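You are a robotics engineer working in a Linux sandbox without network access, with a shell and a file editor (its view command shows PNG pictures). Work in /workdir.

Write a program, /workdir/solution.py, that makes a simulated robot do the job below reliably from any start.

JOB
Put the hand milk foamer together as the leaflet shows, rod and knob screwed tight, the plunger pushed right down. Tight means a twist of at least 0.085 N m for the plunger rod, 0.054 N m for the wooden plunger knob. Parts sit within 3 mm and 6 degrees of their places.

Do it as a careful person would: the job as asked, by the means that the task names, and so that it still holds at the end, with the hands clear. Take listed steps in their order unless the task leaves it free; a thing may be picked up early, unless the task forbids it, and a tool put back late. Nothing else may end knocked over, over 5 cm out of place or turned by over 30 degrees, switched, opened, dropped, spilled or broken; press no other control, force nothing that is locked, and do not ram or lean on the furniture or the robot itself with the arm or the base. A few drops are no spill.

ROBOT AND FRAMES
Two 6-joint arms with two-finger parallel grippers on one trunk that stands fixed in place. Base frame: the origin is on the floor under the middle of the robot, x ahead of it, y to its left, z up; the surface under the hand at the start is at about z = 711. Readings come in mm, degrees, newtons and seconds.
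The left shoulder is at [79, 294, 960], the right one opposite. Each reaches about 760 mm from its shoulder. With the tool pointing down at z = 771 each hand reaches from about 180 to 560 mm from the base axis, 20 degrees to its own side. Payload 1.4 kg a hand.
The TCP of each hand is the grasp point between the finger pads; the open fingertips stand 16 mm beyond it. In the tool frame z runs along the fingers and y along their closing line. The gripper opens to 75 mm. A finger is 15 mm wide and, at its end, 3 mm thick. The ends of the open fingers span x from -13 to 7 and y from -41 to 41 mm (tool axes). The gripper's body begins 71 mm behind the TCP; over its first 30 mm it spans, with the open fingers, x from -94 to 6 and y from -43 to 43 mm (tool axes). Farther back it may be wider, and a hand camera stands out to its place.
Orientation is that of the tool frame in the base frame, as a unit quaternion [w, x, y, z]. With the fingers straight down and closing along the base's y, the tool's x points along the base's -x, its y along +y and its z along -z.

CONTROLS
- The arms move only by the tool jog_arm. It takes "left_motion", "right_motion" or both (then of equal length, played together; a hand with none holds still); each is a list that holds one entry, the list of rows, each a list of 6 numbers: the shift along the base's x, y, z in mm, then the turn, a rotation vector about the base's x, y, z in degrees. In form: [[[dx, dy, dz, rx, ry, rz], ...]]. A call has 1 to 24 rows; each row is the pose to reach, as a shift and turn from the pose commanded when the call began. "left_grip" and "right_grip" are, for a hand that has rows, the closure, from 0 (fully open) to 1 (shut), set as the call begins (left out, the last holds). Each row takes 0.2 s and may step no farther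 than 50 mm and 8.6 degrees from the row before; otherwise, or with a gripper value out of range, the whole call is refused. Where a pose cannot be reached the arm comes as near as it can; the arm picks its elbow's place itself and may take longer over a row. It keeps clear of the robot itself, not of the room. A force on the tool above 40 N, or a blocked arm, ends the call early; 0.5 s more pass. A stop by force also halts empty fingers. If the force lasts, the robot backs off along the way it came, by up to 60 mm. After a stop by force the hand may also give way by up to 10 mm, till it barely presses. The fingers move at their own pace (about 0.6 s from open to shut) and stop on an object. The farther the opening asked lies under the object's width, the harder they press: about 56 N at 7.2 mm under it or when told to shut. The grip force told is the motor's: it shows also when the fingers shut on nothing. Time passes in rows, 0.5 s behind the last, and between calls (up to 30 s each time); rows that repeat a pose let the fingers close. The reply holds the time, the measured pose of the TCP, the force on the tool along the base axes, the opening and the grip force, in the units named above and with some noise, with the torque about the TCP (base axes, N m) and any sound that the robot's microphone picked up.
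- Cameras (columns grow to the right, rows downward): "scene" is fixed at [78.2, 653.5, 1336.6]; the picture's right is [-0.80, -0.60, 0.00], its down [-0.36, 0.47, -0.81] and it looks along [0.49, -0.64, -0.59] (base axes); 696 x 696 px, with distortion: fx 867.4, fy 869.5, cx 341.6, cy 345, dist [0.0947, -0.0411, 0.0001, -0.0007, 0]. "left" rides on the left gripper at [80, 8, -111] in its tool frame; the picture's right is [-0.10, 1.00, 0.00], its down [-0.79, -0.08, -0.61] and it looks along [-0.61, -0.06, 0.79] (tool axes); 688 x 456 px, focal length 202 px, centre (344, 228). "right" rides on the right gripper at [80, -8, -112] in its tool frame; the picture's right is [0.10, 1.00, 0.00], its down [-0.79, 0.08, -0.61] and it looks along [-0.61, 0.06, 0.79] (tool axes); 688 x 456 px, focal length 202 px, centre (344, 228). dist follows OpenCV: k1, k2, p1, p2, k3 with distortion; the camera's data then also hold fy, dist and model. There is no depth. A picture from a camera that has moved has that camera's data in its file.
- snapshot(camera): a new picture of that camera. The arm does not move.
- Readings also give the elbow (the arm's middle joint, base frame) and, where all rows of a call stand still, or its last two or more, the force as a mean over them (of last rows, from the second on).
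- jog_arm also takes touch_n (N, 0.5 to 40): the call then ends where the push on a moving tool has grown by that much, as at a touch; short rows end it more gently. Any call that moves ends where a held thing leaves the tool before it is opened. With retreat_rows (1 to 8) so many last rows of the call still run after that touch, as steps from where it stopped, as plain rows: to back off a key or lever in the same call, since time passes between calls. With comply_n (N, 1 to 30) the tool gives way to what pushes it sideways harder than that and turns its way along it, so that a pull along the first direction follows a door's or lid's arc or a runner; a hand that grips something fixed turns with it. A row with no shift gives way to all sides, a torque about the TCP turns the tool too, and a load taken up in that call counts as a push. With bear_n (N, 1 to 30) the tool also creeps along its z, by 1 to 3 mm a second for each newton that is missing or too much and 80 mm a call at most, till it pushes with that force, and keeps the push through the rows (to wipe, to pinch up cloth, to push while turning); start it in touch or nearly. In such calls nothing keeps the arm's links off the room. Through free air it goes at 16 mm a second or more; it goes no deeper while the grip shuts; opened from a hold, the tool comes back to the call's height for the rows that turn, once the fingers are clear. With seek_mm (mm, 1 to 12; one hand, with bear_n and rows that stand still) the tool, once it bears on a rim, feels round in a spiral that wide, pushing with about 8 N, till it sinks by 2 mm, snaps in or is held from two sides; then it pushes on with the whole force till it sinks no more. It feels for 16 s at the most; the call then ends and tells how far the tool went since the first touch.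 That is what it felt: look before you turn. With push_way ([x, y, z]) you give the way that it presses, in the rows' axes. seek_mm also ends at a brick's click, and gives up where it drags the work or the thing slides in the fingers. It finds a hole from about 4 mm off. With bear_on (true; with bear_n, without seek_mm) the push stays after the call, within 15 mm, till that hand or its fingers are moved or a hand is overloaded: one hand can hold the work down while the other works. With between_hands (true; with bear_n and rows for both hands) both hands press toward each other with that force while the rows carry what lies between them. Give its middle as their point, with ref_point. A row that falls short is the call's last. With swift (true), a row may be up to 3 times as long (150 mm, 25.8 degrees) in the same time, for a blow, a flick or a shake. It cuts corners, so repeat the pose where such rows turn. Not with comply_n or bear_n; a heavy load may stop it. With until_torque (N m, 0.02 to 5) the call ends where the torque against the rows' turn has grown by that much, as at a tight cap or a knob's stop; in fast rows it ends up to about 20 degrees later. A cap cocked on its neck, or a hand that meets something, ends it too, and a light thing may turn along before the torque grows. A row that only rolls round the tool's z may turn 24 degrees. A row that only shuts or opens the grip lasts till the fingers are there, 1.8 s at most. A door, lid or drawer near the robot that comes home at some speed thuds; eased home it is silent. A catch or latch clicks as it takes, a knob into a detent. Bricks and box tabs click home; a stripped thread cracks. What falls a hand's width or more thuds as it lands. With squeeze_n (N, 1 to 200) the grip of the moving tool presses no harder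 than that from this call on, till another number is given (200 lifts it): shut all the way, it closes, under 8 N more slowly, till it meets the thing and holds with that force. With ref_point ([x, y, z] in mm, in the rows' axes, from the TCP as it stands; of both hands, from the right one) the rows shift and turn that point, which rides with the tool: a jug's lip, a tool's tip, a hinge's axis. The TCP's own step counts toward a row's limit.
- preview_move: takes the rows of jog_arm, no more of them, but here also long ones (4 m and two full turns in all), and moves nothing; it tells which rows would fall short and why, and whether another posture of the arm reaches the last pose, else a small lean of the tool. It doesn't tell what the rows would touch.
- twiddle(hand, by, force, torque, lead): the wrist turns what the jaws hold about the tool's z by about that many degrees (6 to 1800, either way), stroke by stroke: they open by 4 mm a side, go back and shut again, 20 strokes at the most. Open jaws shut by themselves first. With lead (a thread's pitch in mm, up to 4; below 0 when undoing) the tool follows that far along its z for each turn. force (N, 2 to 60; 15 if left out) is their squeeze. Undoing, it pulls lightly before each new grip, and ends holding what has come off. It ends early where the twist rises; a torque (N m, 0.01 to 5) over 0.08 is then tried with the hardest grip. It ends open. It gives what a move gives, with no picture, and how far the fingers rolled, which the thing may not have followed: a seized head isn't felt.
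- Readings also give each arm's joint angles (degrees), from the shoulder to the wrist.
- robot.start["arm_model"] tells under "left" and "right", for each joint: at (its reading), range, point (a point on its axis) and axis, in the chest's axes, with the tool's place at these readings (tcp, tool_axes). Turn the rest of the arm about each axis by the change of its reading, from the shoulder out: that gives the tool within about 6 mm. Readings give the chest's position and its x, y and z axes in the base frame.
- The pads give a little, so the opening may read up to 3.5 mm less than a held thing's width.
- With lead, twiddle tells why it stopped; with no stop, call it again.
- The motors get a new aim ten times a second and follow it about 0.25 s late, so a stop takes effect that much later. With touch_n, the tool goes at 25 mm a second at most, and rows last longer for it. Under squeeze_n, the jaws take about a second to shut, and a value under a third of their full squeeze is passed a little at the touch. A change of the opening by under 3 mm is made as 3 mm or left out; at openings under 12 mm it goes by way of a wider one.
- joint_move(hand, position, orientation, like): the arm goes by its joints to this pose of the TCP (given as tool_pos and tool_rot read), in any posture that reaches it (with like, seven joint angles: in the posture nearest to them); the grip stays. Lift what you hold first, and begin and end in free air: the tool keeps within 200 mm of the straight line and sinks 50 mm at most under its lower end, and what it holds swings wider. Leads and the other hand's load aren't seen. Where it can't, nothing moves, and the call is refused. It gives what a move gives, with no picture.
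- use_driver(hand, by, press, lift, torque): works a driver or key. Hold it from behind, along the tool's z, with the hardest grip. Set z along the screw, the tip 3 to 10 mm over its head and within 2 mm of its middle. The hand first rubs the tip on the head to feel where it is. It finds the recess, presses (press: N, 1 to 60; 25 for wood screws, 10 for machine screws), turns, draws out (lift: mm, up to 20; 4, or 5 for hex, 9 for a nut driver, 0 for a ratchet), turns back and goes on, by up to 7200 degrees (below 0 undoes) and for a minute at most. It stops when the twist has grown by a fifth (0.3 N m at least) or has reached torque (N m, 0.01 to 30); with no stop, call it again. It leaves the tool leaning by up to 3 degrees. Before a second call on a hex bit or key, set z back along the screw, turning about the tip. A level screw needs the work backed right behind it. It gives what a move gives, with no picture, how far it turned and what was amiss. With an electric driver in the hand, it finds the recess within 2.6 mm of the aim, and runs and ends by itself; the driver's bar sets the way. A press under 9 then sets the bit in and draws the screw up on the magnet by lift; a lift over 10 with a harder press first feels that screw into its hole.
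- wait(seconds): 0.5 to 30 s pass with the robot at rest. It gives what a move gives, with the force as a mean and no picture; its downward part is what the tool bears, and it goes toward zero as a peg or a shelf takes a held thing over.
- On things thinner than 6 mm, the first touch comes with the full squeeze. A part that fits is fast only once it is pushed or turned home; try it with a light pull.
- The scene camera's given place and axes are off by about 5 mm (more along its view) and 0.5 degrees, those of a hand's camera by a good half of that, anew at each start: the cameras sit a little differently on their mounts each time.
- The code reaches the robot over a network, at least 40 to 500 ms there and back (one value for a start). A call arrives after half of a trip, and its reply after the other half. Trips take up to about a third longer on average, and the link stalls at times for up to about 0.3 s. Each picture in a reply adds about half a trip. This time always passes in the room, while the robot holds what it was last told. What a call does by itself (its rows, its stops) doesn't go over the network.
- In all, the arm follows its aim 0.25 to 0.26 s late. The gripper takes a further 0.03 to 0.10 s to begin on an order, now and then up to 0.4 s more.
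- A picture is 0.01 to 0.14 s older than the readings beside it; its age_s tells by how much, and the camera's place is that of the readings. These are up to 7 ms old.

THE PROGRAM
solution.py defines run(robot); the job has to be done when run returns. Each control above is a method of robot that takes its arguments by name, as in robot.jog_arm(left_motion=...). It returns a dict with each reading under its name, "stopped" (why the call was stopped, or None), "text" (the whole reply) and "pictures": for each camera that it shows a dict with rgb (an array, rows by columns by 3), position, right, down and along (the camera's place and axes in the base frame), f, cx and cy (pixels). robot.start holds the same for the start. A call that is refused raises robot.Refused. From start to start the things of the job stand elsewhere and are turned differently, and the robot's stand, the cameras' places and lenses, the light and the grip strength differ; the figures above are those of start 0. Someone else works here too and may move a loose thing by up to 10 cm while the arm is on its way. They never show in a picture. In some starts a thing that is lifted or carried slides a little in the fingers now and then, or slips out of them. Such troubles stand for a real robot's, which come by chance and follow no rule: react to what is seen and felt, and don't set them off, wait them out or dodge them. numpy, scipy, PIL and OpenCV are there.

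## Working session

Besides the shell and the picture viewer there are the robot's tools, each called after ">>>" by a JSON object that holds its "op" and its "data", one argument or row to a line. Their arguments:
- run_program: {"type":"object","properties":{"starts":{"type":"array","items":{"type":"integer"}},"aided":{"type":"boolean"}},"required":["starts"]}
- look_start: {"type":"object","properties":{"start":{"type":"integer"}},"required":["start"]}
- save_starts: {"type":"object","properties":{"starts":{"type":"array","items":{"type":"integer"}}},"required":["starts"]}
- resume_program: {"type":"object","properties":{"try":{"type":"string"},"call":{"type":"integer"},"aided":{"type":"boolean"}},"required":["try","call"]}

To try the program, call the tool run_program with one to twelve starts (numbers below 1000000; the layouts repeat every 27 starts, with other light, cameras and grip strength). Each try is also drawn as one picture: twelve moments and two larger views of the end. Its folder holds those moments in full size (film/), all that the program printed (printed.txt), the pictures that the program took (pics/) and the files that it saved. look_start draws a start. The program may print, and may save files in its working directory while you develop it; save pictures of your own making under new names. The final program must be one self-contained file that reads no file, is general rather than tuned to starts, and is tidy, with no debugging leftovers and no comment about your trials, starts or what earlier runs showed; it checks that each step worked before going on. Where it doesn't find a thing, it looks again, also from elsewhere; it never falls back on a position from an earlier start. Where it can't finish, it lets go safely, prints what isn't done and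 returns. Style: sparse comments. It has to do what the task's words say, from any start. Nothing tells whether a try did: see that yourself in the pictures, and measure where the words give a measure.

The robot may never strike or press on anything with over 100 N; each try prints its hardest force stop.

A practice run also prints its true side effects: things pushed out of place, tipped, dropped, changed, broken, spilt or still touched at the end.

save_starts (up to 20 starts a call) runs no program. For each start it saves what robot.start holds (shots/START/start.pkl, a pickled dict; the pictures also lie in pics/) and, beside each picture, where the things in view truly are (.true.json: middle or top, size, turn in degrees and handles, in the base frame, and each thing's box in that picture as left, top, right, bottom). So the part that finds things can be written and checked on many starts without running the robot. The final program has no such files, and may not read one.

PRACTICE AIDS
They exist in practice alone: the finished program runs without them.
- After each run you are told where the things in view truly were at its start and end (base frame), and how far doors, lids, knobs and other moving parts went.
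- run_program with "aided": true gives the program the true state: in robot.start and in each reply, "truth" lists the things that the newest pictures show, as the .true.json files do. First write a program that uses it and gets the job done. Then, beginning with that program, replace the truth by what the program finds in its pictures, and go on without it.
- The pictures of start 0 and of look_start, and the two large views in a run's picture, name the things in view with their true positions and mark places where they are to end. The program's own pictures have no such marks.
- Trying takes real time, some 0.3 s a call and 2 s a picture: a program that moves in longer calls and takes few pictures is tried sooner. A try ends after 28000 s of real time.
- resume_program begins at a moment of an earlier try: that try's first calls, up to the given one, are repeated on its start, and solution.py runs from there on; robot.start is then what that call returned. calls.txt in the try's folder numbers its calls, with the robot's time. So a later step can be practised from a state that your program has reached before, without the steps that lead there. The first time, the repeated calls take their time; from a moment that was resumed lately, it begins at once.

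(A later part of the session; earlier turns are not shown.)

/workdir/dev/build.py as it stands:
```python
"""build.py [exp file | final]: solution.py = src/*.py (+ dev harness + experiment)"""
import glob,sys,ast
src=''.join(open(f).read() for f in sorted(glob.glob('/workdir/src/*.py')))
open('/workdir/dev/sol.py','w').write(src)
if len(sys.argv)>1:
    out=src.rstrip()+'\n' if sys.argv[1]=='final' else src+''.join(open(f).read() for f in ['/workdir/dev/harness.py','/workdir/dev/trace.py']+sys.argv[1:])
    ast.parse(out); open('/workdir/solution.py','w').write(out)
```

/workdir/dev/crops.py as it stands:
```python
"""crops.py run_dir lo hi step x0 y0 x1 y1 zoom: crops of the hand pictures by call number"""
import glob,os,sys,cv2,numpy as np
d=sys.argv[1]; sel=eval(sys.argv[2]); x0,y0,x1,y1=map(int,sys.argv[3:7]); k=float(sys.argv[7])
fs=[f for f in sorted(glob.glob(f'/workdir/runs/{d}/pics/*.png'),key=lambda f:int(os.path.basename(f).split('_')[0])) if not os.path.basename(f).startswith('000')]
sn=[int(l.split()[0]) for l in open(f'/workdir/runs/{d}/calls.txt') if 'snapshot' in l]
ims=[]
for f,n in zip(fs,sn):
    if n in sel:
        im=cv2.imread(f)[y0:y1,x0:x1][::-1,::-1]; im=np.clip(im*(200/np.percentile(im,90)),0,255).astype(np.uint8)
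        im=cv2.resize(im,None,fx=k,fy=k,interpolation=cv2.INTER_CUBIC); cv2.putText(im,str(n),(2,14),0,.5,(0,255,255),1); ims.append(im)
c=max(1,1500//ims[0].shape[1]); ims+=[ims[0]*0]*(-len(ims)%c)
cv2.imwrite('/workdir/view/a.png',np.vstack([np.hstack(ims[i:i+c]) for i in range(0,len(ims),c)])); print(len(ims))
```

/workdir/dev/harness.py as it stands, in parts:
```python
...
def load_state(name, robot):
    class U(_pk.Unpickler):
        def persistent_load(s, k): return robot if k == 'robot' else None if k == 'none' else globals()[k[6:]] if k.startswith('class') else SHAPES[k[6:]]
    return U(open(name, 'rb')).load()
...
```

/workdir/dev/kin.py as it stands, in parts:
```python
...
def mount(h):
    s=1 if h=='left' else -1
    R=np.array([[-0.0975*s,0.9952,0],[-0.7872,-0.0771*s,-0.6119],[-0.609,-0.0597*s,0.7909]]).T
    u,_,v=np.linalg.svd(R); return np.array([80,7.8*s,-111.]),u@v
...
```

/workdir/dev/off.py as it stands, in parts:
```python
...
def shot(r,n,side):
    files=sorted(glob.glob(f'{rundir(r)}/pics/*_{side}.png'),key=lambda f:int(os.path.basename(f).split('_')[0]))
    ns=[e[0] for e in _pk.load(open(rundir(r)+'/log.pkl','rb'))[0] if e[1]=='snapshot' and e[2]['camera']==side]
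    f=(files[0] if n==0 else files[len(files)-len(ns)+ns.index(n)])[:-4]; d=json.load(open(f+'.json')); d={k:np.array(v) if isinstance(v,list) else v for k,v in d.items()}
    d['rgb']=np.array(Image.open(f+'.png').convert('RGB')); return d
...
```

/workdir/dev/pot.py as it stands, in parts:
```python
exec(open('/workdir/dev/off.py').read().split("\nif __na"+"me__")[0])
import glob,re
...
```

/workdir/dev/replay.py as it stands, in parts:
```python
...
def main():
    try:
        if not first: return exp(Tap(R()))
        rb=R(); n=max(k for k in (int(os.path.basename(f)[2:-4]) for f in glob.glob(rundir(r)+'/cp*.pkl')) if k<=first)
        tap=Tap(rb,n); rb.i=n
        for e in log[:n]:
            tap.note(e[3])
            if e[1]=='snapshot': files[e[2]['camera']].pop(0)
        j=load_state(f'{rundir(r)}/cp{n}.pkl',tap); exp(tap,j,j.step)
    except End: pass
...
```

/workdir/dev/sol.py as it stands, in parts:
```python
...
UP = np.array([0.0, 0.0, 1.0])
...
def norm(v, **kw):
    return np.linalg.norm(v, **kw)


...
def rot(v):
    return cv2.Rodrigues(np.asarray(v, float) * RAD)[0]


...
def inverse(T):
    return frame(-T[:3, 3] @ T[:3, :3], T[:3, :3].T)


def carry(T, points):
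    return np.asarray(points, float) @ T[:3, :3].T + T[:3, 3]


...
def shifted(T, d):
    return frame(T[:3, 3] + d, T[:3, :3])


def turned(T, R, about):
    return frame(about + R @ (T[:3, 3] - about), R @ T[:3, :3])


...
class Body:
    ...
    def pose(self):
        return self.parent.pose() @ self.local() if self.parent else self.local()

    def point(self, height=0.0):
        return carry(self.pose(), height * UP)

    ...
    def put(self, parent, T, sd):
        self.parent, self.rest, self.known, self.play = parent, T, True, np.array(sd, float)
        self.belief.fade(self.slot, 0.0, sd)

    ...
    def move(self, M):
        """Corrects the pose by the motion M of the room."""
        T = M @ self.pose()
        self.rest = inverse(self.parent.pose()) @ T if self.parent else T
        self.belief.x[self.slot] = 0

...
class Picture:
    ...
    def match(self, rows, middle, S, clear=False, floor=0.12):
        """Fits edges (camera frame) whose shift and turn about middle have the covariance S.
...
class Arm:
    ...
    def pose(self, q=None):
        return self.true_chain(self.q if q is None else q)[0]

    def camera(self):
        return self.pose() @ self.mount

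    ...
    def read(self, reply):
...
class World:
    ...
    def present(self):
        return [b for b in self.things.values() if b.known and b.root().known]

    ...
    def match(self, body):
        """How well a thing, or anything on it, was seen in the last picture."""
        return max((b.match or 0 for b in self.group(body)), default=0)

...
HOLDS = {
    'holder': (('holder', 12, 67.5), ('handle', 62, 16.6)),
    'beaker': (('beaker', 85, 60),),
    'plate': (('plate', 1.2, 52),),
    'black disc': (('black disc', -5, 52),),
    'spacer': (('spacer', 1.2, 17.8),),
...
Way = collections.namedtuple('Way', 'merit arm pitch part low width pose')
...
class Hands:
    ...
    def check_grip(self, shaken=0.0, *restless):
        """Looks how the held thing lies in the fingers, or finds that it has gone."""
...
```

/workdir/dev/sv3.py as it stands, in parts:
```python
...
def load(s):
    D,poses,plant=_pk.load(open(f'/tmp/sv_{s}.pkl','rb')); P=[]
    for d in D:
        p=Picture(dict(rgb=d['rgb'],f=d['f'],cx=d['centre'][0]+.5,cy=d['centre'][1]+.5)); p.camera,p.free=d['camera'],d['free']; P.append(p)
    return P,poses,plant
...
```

View /workdir/view/a.png

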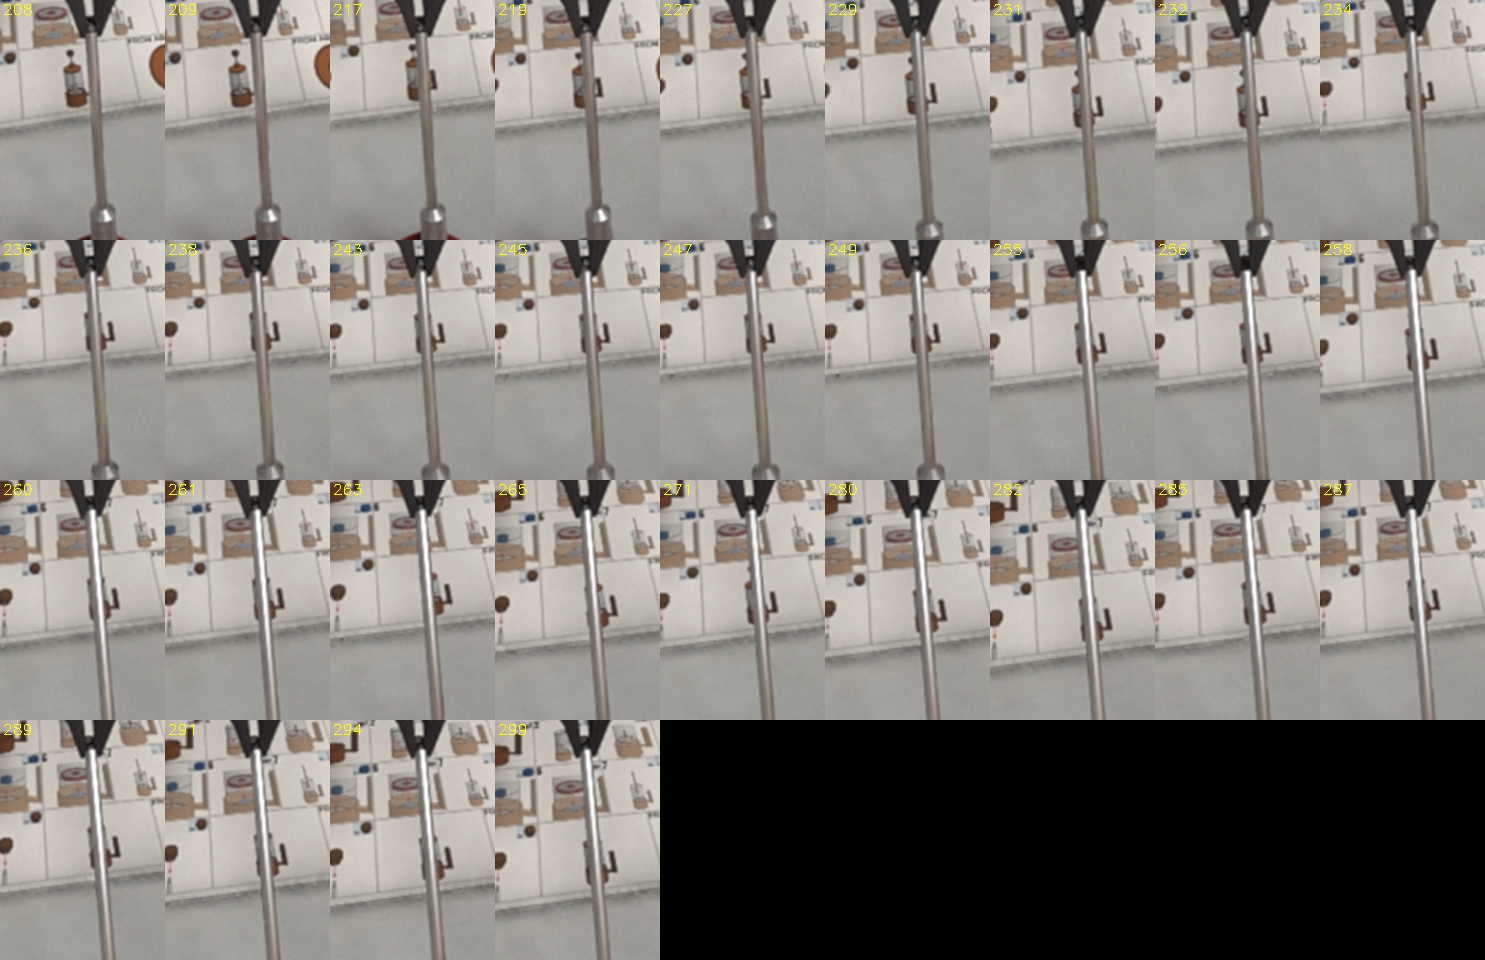

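```bash
cd /workdir; python3 dev/crops.py 038_start195 "range(208,300)" 290 0 390 115 1.65
```

```text
36
```

View /workdir/view/a.png

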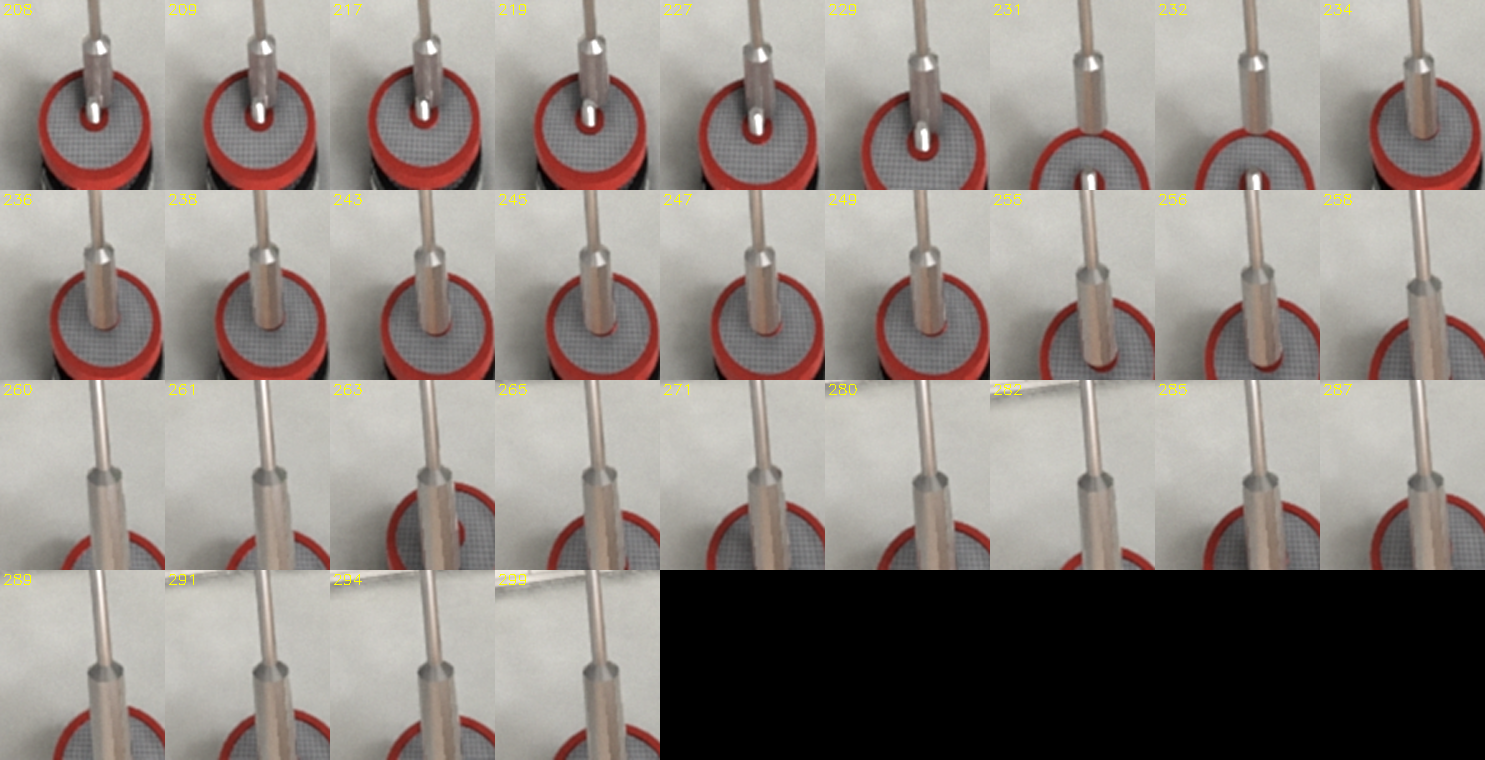

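```bash
cd /workdir; python3 dev/crops.py 038_start195 "range(196,210)" 250 0 440 260 1.3; sed -n 196,232p runs/038_start195/calls.txt | tr '\n' ';'; cp view/a.png view/b.png; awk '/took rod/,/fitted rod/' runs/033_start6/trace.txt | cut -c1-100 | head -30
```

```text
12
196 353.9 s jog_arm;197 353.9 s snapshot;198 356.1 s jog_arm;199 356.1 s snapshot;200 358.4 s jog_arm;201 358.4 s snapshot;202 360.5 s jog_arm;203 360.6 s snapshot;204 362.2 s jog_arm;205 364.6 s jog_arm;206 364.6 s snapshot;207 369.8 s jog_arm;208 369.8 s snapshot;209 370.2 s snapshot;210 372.5 s jog_arm;211 374.4 s jog_arm;212 376.4 s jog_arm;213 378.3 s jog_arm;214 380.3 s jog_arm;215 382.2 s jog_arm;216 384.2 s jog_arm;217 384.2 s snapshot;218 386.5 s jog_arm;219 386.6 s snapshot;220 388.7 s jog_arm;221 390.7 s jog_arm;222 392.6 s jog_arm;223 394.7 s jog_arm;224 396.6 s jog_arm;225 398.6 s jog_arm;226 400.5 s jog_arm;227 400.6 s snapshot;228 403.0 s jog_arm;229 403.1 s snapshot;230 405.7 s jog_arm;231 405.8 s snapshot;232 405.9 s snapshot;[303] took rod rod l45 w 5.0 tilt2 m82 s52 @(601,66,733)t1
  [304] STOP stopped in row 8 (left hand): the held thing left the tool; the commanded pose is now t
Setback: the left hand was stopped on its way
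Setback: the rod slipped out of the fingers
[318] LOCATE rod True 6 (563,159,711) s52 m82 @(562,158,711)
[327] took rod rod l30 w 4.7 tilt3 m76 s46 @(559,159,719)t1
[329] brought (461,266,762) tilt2 m60 s54 @(467,263,750)t2
[334]  w0.5 rod b(1.0,0.4,40.3) t(6,0,29) m60,42 s54 @(464,263,711)
[341]  w1.2 rod b(2.3,-1.1,39.9) t(6,-2,29) m60,71 s55 @(464,263,711)
[343]  w1.2 rod b(4.2,-1.3,39.8) t(7,-2,29) m61,73 s56 @(464,263,711)
[345]  COMPARE stay 0.59 risen 0.04 @(460,263,711)
[346]  w2.5 rod b(2.7,-1.2,61.1) t(7,-2,49) m61,85 s51 @(460,263,711)
[357]  w0.5 rod b(5.2,-0.6,48.1) t(5,-1,37) m72,82 s53 @(461,263,711)
[369]  w1.2 rod b(11.9,-1.5,47.6) t(8,-1,37) m65,78 s53 @(462,263,711)
[371]  w1.2 rod b(19.0,-2.6,47.1) t(12,-1,36) m54,66 s48 @(462,263,711)
[373]  COMPARE stay 0.41 risen 0.01 @(457,264,711)
[374]  w2.5 rod b(16.5,-2.1,67.3) t(9,-1,56) m59,55 s13 @(457,264,711)
[383]  w0.5 rod b(-0.1,-0.2,39.7) t(-7,1,29) m49,42 s46 @(458,264,711)
[392]  w1.2 rod b(2.0,0.0,37.3) t(-7,1,27) m46,12 s35 @(458,264,711)
[394]  COMPARE stay 0.44 risen 0.11 @(458,264,711)
[396]  w2.5 rod b(-13.0,1.3,58.6) t(-13,2,48) m68,21 s43 @(458,264,711)
[405]  w0.5 rod b(-6.4,0.9,38.8) t(-10,3,29) m74,56 s48 @(459,263,711)
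[414]  w1.2 rod b(-2.6,-0.2,38.8) t(-7,1,29) m72,75 s53 @(459,263,711)
[416]  w1.2 rod b(-1.4,-0.4,38.8) t(-6,1,28) m65,77 s51 @(459,263,711)
[418]  COMPARE stay 0.48 risen 0.22 @(459,263,711)
[419]  w2.5 rod b(-6.0,0.3,59.2) t(-11,2,49) m72,23 s45 @(459,263,711)
[423]  w0.5 rod b(1.5,-0.6,40.3) t(-3,1,30) m71,18 s49 @(459,263,711)
[426]  w1.2 rod b(4.7,-1.1,38.6) t(-2,1,29) m71,14 s46 @(460,263,711)
[428]  w1.2 rod b(5.8,-1.4,38.6) t(-1,1,29) m68,10 s43 @(460,263,711)
[430]  COMPARE stay 0.51 risen 0.08 @(460,263,711)
```

View /workdir/view/b.png

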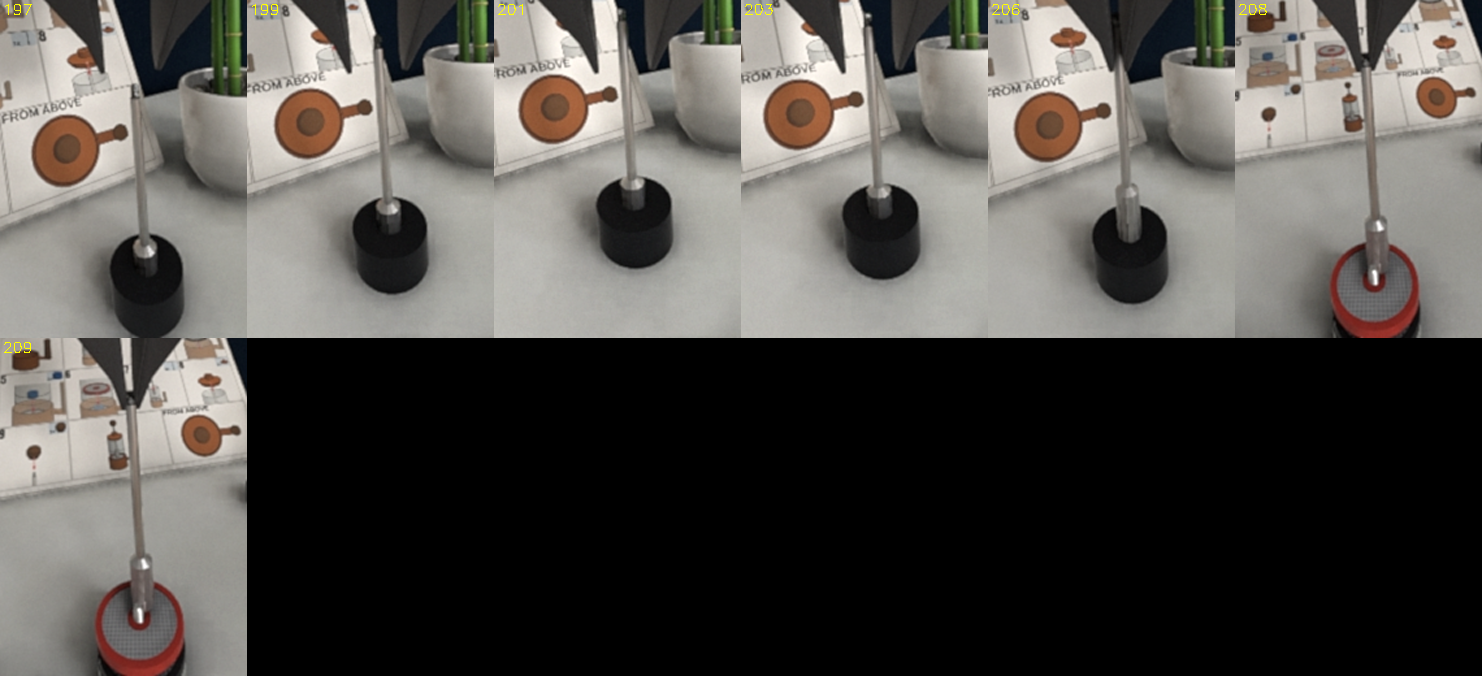

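```bash
cd /workdir; cat dev/off.py | head -60; cat dev/rj.py; ls runs/033_start6/*.pkl
```

```text
"""offline helpers: load a saved look, rerun it, draw overlays"""
import glob,json,sys,os
from PIL import Image
os.system('python3 /workdir/dev/build.py')
exec(open('/workdir/dev/sol.py').read()+open('/workdir/dev/harness.py').read())
SAVE_LOOKS=False
def rundir(r): return glob.glob('/workdir/runs/%03d_start%s'%(int(str(r).split(':')[0]),(str(r).split(':')+['*'])[1]))[0]
def shot(r,n,side):
    files=sorted(glob.glob(f'{rundir(r)}/pics/*_{side}.png'),key=lambda f:int(os.path.basename(f).split('_')[0]))
    ns=[e[0] for e in _pk.load(open(rundir(r)+'/log.pkl','rb'))[0] if e[1]=='snapshot' and e[2]['camera']==side]
    f=(files[0] if n==0 else files[len(files)-len(ns)+ns.index(n)])[:-4]; d=json.load(open(f+'.json')); d={k:np.array(v) if isinstance(v,list) else v for k,v in d.items()}
    d['rgb']=np.array(Image.open(f+'.png').convert('RGB')); return d
def looks(r): return sorted((int(os.path.basename(f)[4:].split('_')[0]),f[:-4].split('_')[-1]) for f in glob.glob(rundir(r)+'/look*.pkl'))
def state(r,n,side=None):
    f=glob.glob(f'{rundir(r)}/look{n}_{side or "*"}.pkl')[0]; w,side,n=load_state(f,None)
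    arm=w.left if side=='left' else w.right; p=Picture(shot(r,n,side)); p.mask_hand(arm.mount,arm.width); p.n=n
    return w,arm,p
def overlay(w,arm,p,box=None,k=1,mask=False,dots=True,gain=1):
    x0,y0,x1,y1=box or (0,0,688,456)
    im=np.clip((170*((p.rgb+4.)/np.percentile(p.rgb[::4,::4],85))**.7)*gain,0,255).astype(np.uint8)
    if mask: im=im.copy(); im[p.free==0,2]=160
    M=np.array([[k,0,-k*x0+(k-1)/2],[0,k,-k*y0+(k-1)/2]],float)
    im=cv2.warpAffine(im,M,(int(k*(x1-x0)),int(k*(y1-y0))),flags=cv2.INTER_CUBIC)
    oth=[(b,b.pose()) for b in w.present()]; cam=arm.camera()
    if dots:
      for b,T in oth:
        rows,_=w.edges_of(b,cam,p)
        for u in p.project(rows[:,:3]): cv2.circle(im,tuple(int(v) for v in (M@[*u,1])*16),int(16*(.6 if k<2 else 1)),(0,255,0),-1,cv2.LINE_AA,4)
    return im
def sheet(ims,labels,cols,name='/workdir/view/a.png'):
    ims=[cv2.putText(np.ascontiguousarray(a.copy()),str(l),(5,18),0,0.6,(255,255,0),2) for a,l in zip(ims,labels)]
    H=max(a.shape[0] for a in ims);W=max(a.shape[1] for a in ims)
    ims=[np.pad(a,((0,H-a.shape[0]),(0,W-a.shape[1]),(0,0))) for a in ims]
    while len(ims)%cols: ims.append(ims[0]*0)
    Image.fromarray(np.vstack([np.hstack(ims[i:i+cols]) for i in range(0,len(ims),cols)])).save(name)
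if __name__=='__main__':
    # off.py run n,n,n [zoom] [nodots]
    r=sys.argv[1]; k=float(sys.argv[3]) if len(sys.argv)>3 else 1; ims=[];L=[]
    for n in sys.argv[2].split(','):
        w,arm,p=state(r,int(n)); w.look(arm,p)
        h=int(220/k); box=None if k==1 else (344-h,200-h,344+h,200+h)
        ims.append(overlay(w,arm,p,box,k,mask=k==1,dots=len(sys.argv)<5)[::-1,::-1]);L.append(n)
    sheet(ims,L,2 if k==1 else 3)
src=open('/workdir/dev/replay.py').read()
hook='''
_ag=World.agreement; _AG=[]
def _agree(s,arm,p,b):
    r=_ag(s,arm,p,b); _AG.append((r,b.pose())); 
    if len(_AG)%2==0 and b.parent:
        (r0,T0),(r1,T1)=_AG[-2:]; print('CAND',s.robot.n,b.name,'%.2f %.2f'%(r0,r1),_v(T1[:3,3]-T0[:3,3],1),'%.0f°'%norm(rotvec(T1[:3,:3]@T0[:3,:3].T)),'bt%.0f'%tilt(T1),_t(s,b.name),'ACC'*int(r1>=r0+0.12))
    return r
World.agreement=_agree
'''
exec(src.replace("cp=lambda *a:None",hook+"cp=lambda *a:None"))
runs/033_start6/cp0.pkl
runs/033_start6/cp103.pkl
runs/033_start6/cp15.pkl
runs/033_start6/cp228.pkl
runs/033_start6/cp261.pkl
runs/033_start6/cp292.pkl
runs/033_start6/cp42.pkl
runs/033_start6/cp607.pkl
runs/033_start6/cp760.pkl
runs/033_start6/cp82.pkl
runs/033_start6/cp830.pkl
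runs/033_start6/cp874.pkl
runs/033_start6/cp907.pkl
runs/033_start6/log.pkl
```

```bash
cd /workdir; cat > dev/slidebench.py <<'E'
"""slidebench.py names slides [runs]: belief shifted up by a slide, then check_grip on the logged picture"""
exec(open('/workdir/dev/off.py').read().split("\nif __na"+"me__")[0])
import re,copy
class Cam:
    Refused=KeyboardInterrupt; n=0; truth={}
    def snapshot(s,camera): return {'pictures':{camera:s.shot}}
def setup(d,name,l0,l1,sh):
    cps=sorted(int(re.findall(r'cp(\d+)',f)[0]) for f in glob.glob(d+'/cp*.pkl')); rb=Cam(); rb.shot=sh
    j=load_state(f'{d}/cp{max(c for c in cps if c<=l0["n"])}.pkl',rb); w=j.world; arm=w.left if l1['side']=='left' else w.right
    arm.q,arm.mount,arm.width,arm.lag=l1['q'],l1['mount'],l1['width'],l1['lag']; M=arm.camera()@inverse(l1['cam']); b=w[name]
    b.put(arm,arm.mount@inverse(l0['cam'])@l0['poses'][name],[.5,.2,.5,.3,.4,.3])
    for o in w.present():
        if not o.parent and o.name in l1['poses']: o.put(None,M@l1['poses'][o.name],[2,2,.3,.1,.1,2])
    part,low,width=HOLDS['rod' if w['rod'].parent is b else name][-1]
    if name=='holder' and arm.width>40: part,low,width=HOLDS[name][0]
    j.hands.way,j.hands.held=Way(0,arm,0,w[part],low,width,None),b
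    return j,arm,b,arm.mount@inverse(l1['cam'])@l1['poses'][name]
def cases(runs,names):
    for d in sorted(sum((glob.glob(f'/workdir/runs/{r}') for r in runs),[])):
        L=_pk.load(open(d+'/log.pkl','rb'))[1]; r=re.sub(r'.*/0*(\d+)_start',r'\1:',d); tr=open(d+'/trace.txt').read()
        for m in re.finditer(r'\[(\d+)\] took (black disc|red disc|\w+) .*\n(?:.*JUMP.*\n)*\[(\d+)\] brought',tr):
            if m[2] in names:
                l0,l1=([l for l in L if l['n']==int(m[i])][-1] for i in (1,3)); yield r,d,m[2],l0,l1,shot(r,l1['n'],l1['side'])
def trial(d,name,l0,l1,sh,s,sw=0):
    j,arm,b,ref=setup(d,name,l0,l1,sh); tool=arm.pose()
    b.move(shifted(turned(np.eye(4),rot(sw*tool[:3,1]),carry(tool,[0,0,10])),s*UP))
    t0=_tm.process_time(); j.hands.check_grip(0.5); e=b.point()-(arm.pose()@ref)[:3,3]
    return e,j.world.match(b),_tm.process_time()-t0
if __name__=='__main__':
    slides=eval(sys.argv[2]); res=collections.defaultdict(list)
    for r,d,name,l0,l1,sh in cases(sys.argv[3:] or ['037_*'],sys.argv[1].split(',')):
        out=[]
        for s in slides:
            e,m,t=trial(d,name,l0,l1,sh,*np.atleast_1d(s)); out.append('%4.1f/%5.1f m%2.0f'%(norm(e[:2]),e[2],100*m)); res[name,s].append(norm(e))
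        print(f'{r:7}',name[:4],' | '.join(out),'%.1fs'%t,flush=True)
    for k,v in res.items(): print(k,'median %.1f'%np.median(v),'bad %d/%d'%(sum(np.array(v)>4),len(v)))
E
time python3 dev/slidebench.py rod,plate "0,5,11,18,27" 2>&1 | tail -32
```

```text
37:161  plat  0.0/ -0.0 m64 | 10.0/  1.4 m67 |  3.2/  0.2 m76 |  6.9/  5.7 m69 |  1.0/ 22.4 m42 0.7s
37:161  rod  0.2/  0.1 m89 |  4.5/  4.0 m80 |  1.4/  0.4 m89 |  3.3/  2.2 m88 |  8.0/  7.8 m71 0.5s
37:161  plat  0.2/ -0.2 m96 |  2.7/  3.1 m86 |  0.4/  0.3 m88 |  2.2/  3.7 m77 |  7.8/ 10.2 m71 1.0s
37:162  rod  0.2/  0.2 m95 |  4.4/  4.5 m88 |  0.8/  0.8 m94 |  1.9/  1.7 m93 |  5.7/ 10.7 m78 0.5s
37:162  plat  0.0/  0.1 m96 |  2.4/  4.1 m92 |  0.4/ -0.3 m96 |  0.5/  1.5 m96 |  8.9/ 11.8 m61 1.0s
37:163  plat  0.0/  0.0 m92 |  1.2/ -0.6 m91 |  0.4/ -0.2 m90 | 12.1/ 13.1 m61 |  8.0/  9.3 m64 0.6s
37:163  rod  0.1/ -0.1 m84 |  3.1/  3.8 m76 |  2.1/ -1.6 m89 |  0.1/  0.0 m85 |  1.5/ 27.3 m64 0.5s
37:163  plat  0.1/ -0.1 m100 |  0.8/ -1.0 m94 |  0.7/ -0.8 m96 |  0.2/  0.1 m100 |  6.5/  7.5 m64 1.0s
37:167  rod  0.1/  0.1 m94 |  4.0/  4.1 m85 |  0.2/ -0.2 m94 |  1.6/  1.5 m96 |  1.5/ 10.1 m77 0.5s
37:167  plat  0.6/ -0.5 m96 |  0.5/ -0.4 m97 |  0.8/ -0.7 m99 |  0.3/ -0.1 m97 | 11.9/ 11.2 m62 1.0s
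37:169  rod  0.1/  0.0 m88 |  3.6/  3.8 m79 |  1.4/ -1.3 m91 |  0.3/  0.2 m88 |  7.5/  7.7 m71 0.4s
37:169  plat  0.6/ -0.4 m97 |  1.0/ -0.9 m100 |  0.6/  0.3 m78 |  0.8/  0.4 m79 |  7.0/  5.8 m73 1.1s
37:171  plat  0.0/  0.0 m83 |  1.5/  2.4 m76 |  0.4/  9.5 m49 |  1.2/  0.6 m74 |  1.7/ 10.1 m49 0.6s
37:171  rod  0.7/  0.4 m90 |  5.1/  5.1 m83 |  3.5/ 11.2 m73 |  1.7/  1.0 m86 |  8.8/  8.7 m77 0.5s
37:171  plat  4.3/ -0.4 m68 |  0.6/ -0.3 m97 |  1.1/ -1.0 m98 |  1.6/  3.5 m91 |  7.2/ 11.0 m69 1.1s
37:171  plat  0.3/ -0.8 m98 |  0.9/ -1.1 m92 |  1.8/  2.0 m84 |  1.6/  1.8 m85 |  5.6/  6.4 m71 1.2s
37:173  plat  0.8/  0.4 m89 |  1.2/ -0.6 m86 |  1.4/ -0.7 m80 |  1.8/  0.9 m85 |  4.0/ 10.6 m51 0.6s
37:173  rod  0.1/ -0.1 m96 |  3.9/  3.7 m90 |  0.8/  0.6 m97 |  4.7/  2.8 m91 | 10.2/  9.3 m89 0.6s
37:173  plat  0.1/ -0.0 m100 |  1.7/  3.7 m80 |  0.2/  0.3 m96 |  1.6/  2.6 m88 |  8.9/ 11.8 m64 1.1s
37:173  plat  0.3/ -0.2 m93 |  1.7/  2.2 m92 |  0.6/  0.8 m93 |  2.4/  3.0 m90 |  7.4/  8.2 m59 1.1s
37:183  rod  0.0/ -0.0 m83 |  3.0/  4.0 m83 |  1.7/ 11.0 m67 |  1.6/  2.0 m83 |  3.6/ 13.6 m66 0.4s
37:183  plat  0.3/  0.1 m84 |  1.8/  2.3 m87 |  0.4/ -0.3 m91 |  1.6/  2.5 m85 |  6.7/  8.3 m72 1.1s
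('rod', 0) median 0.1 bad 0/9
('rod', 5) median 5.3 bad 9/9
('rod', 11) median 1.9 bad 3/9
('rod', 18) median 2.5 bad 2/9
('rod', 27) median 12.4 bad 9/9
('plate', 0) median 0.3 bad 1/15
('plate', 5) median 2.3 bad 4/15
('plate', 11) median 1.1 bad 1/15
('plate', 18) median 2.5 bad 3/15
('plate', 27) median 12.0 bad 15/15
real	1m0.280s
user	1m27.150s
sys	0m1.214s
```

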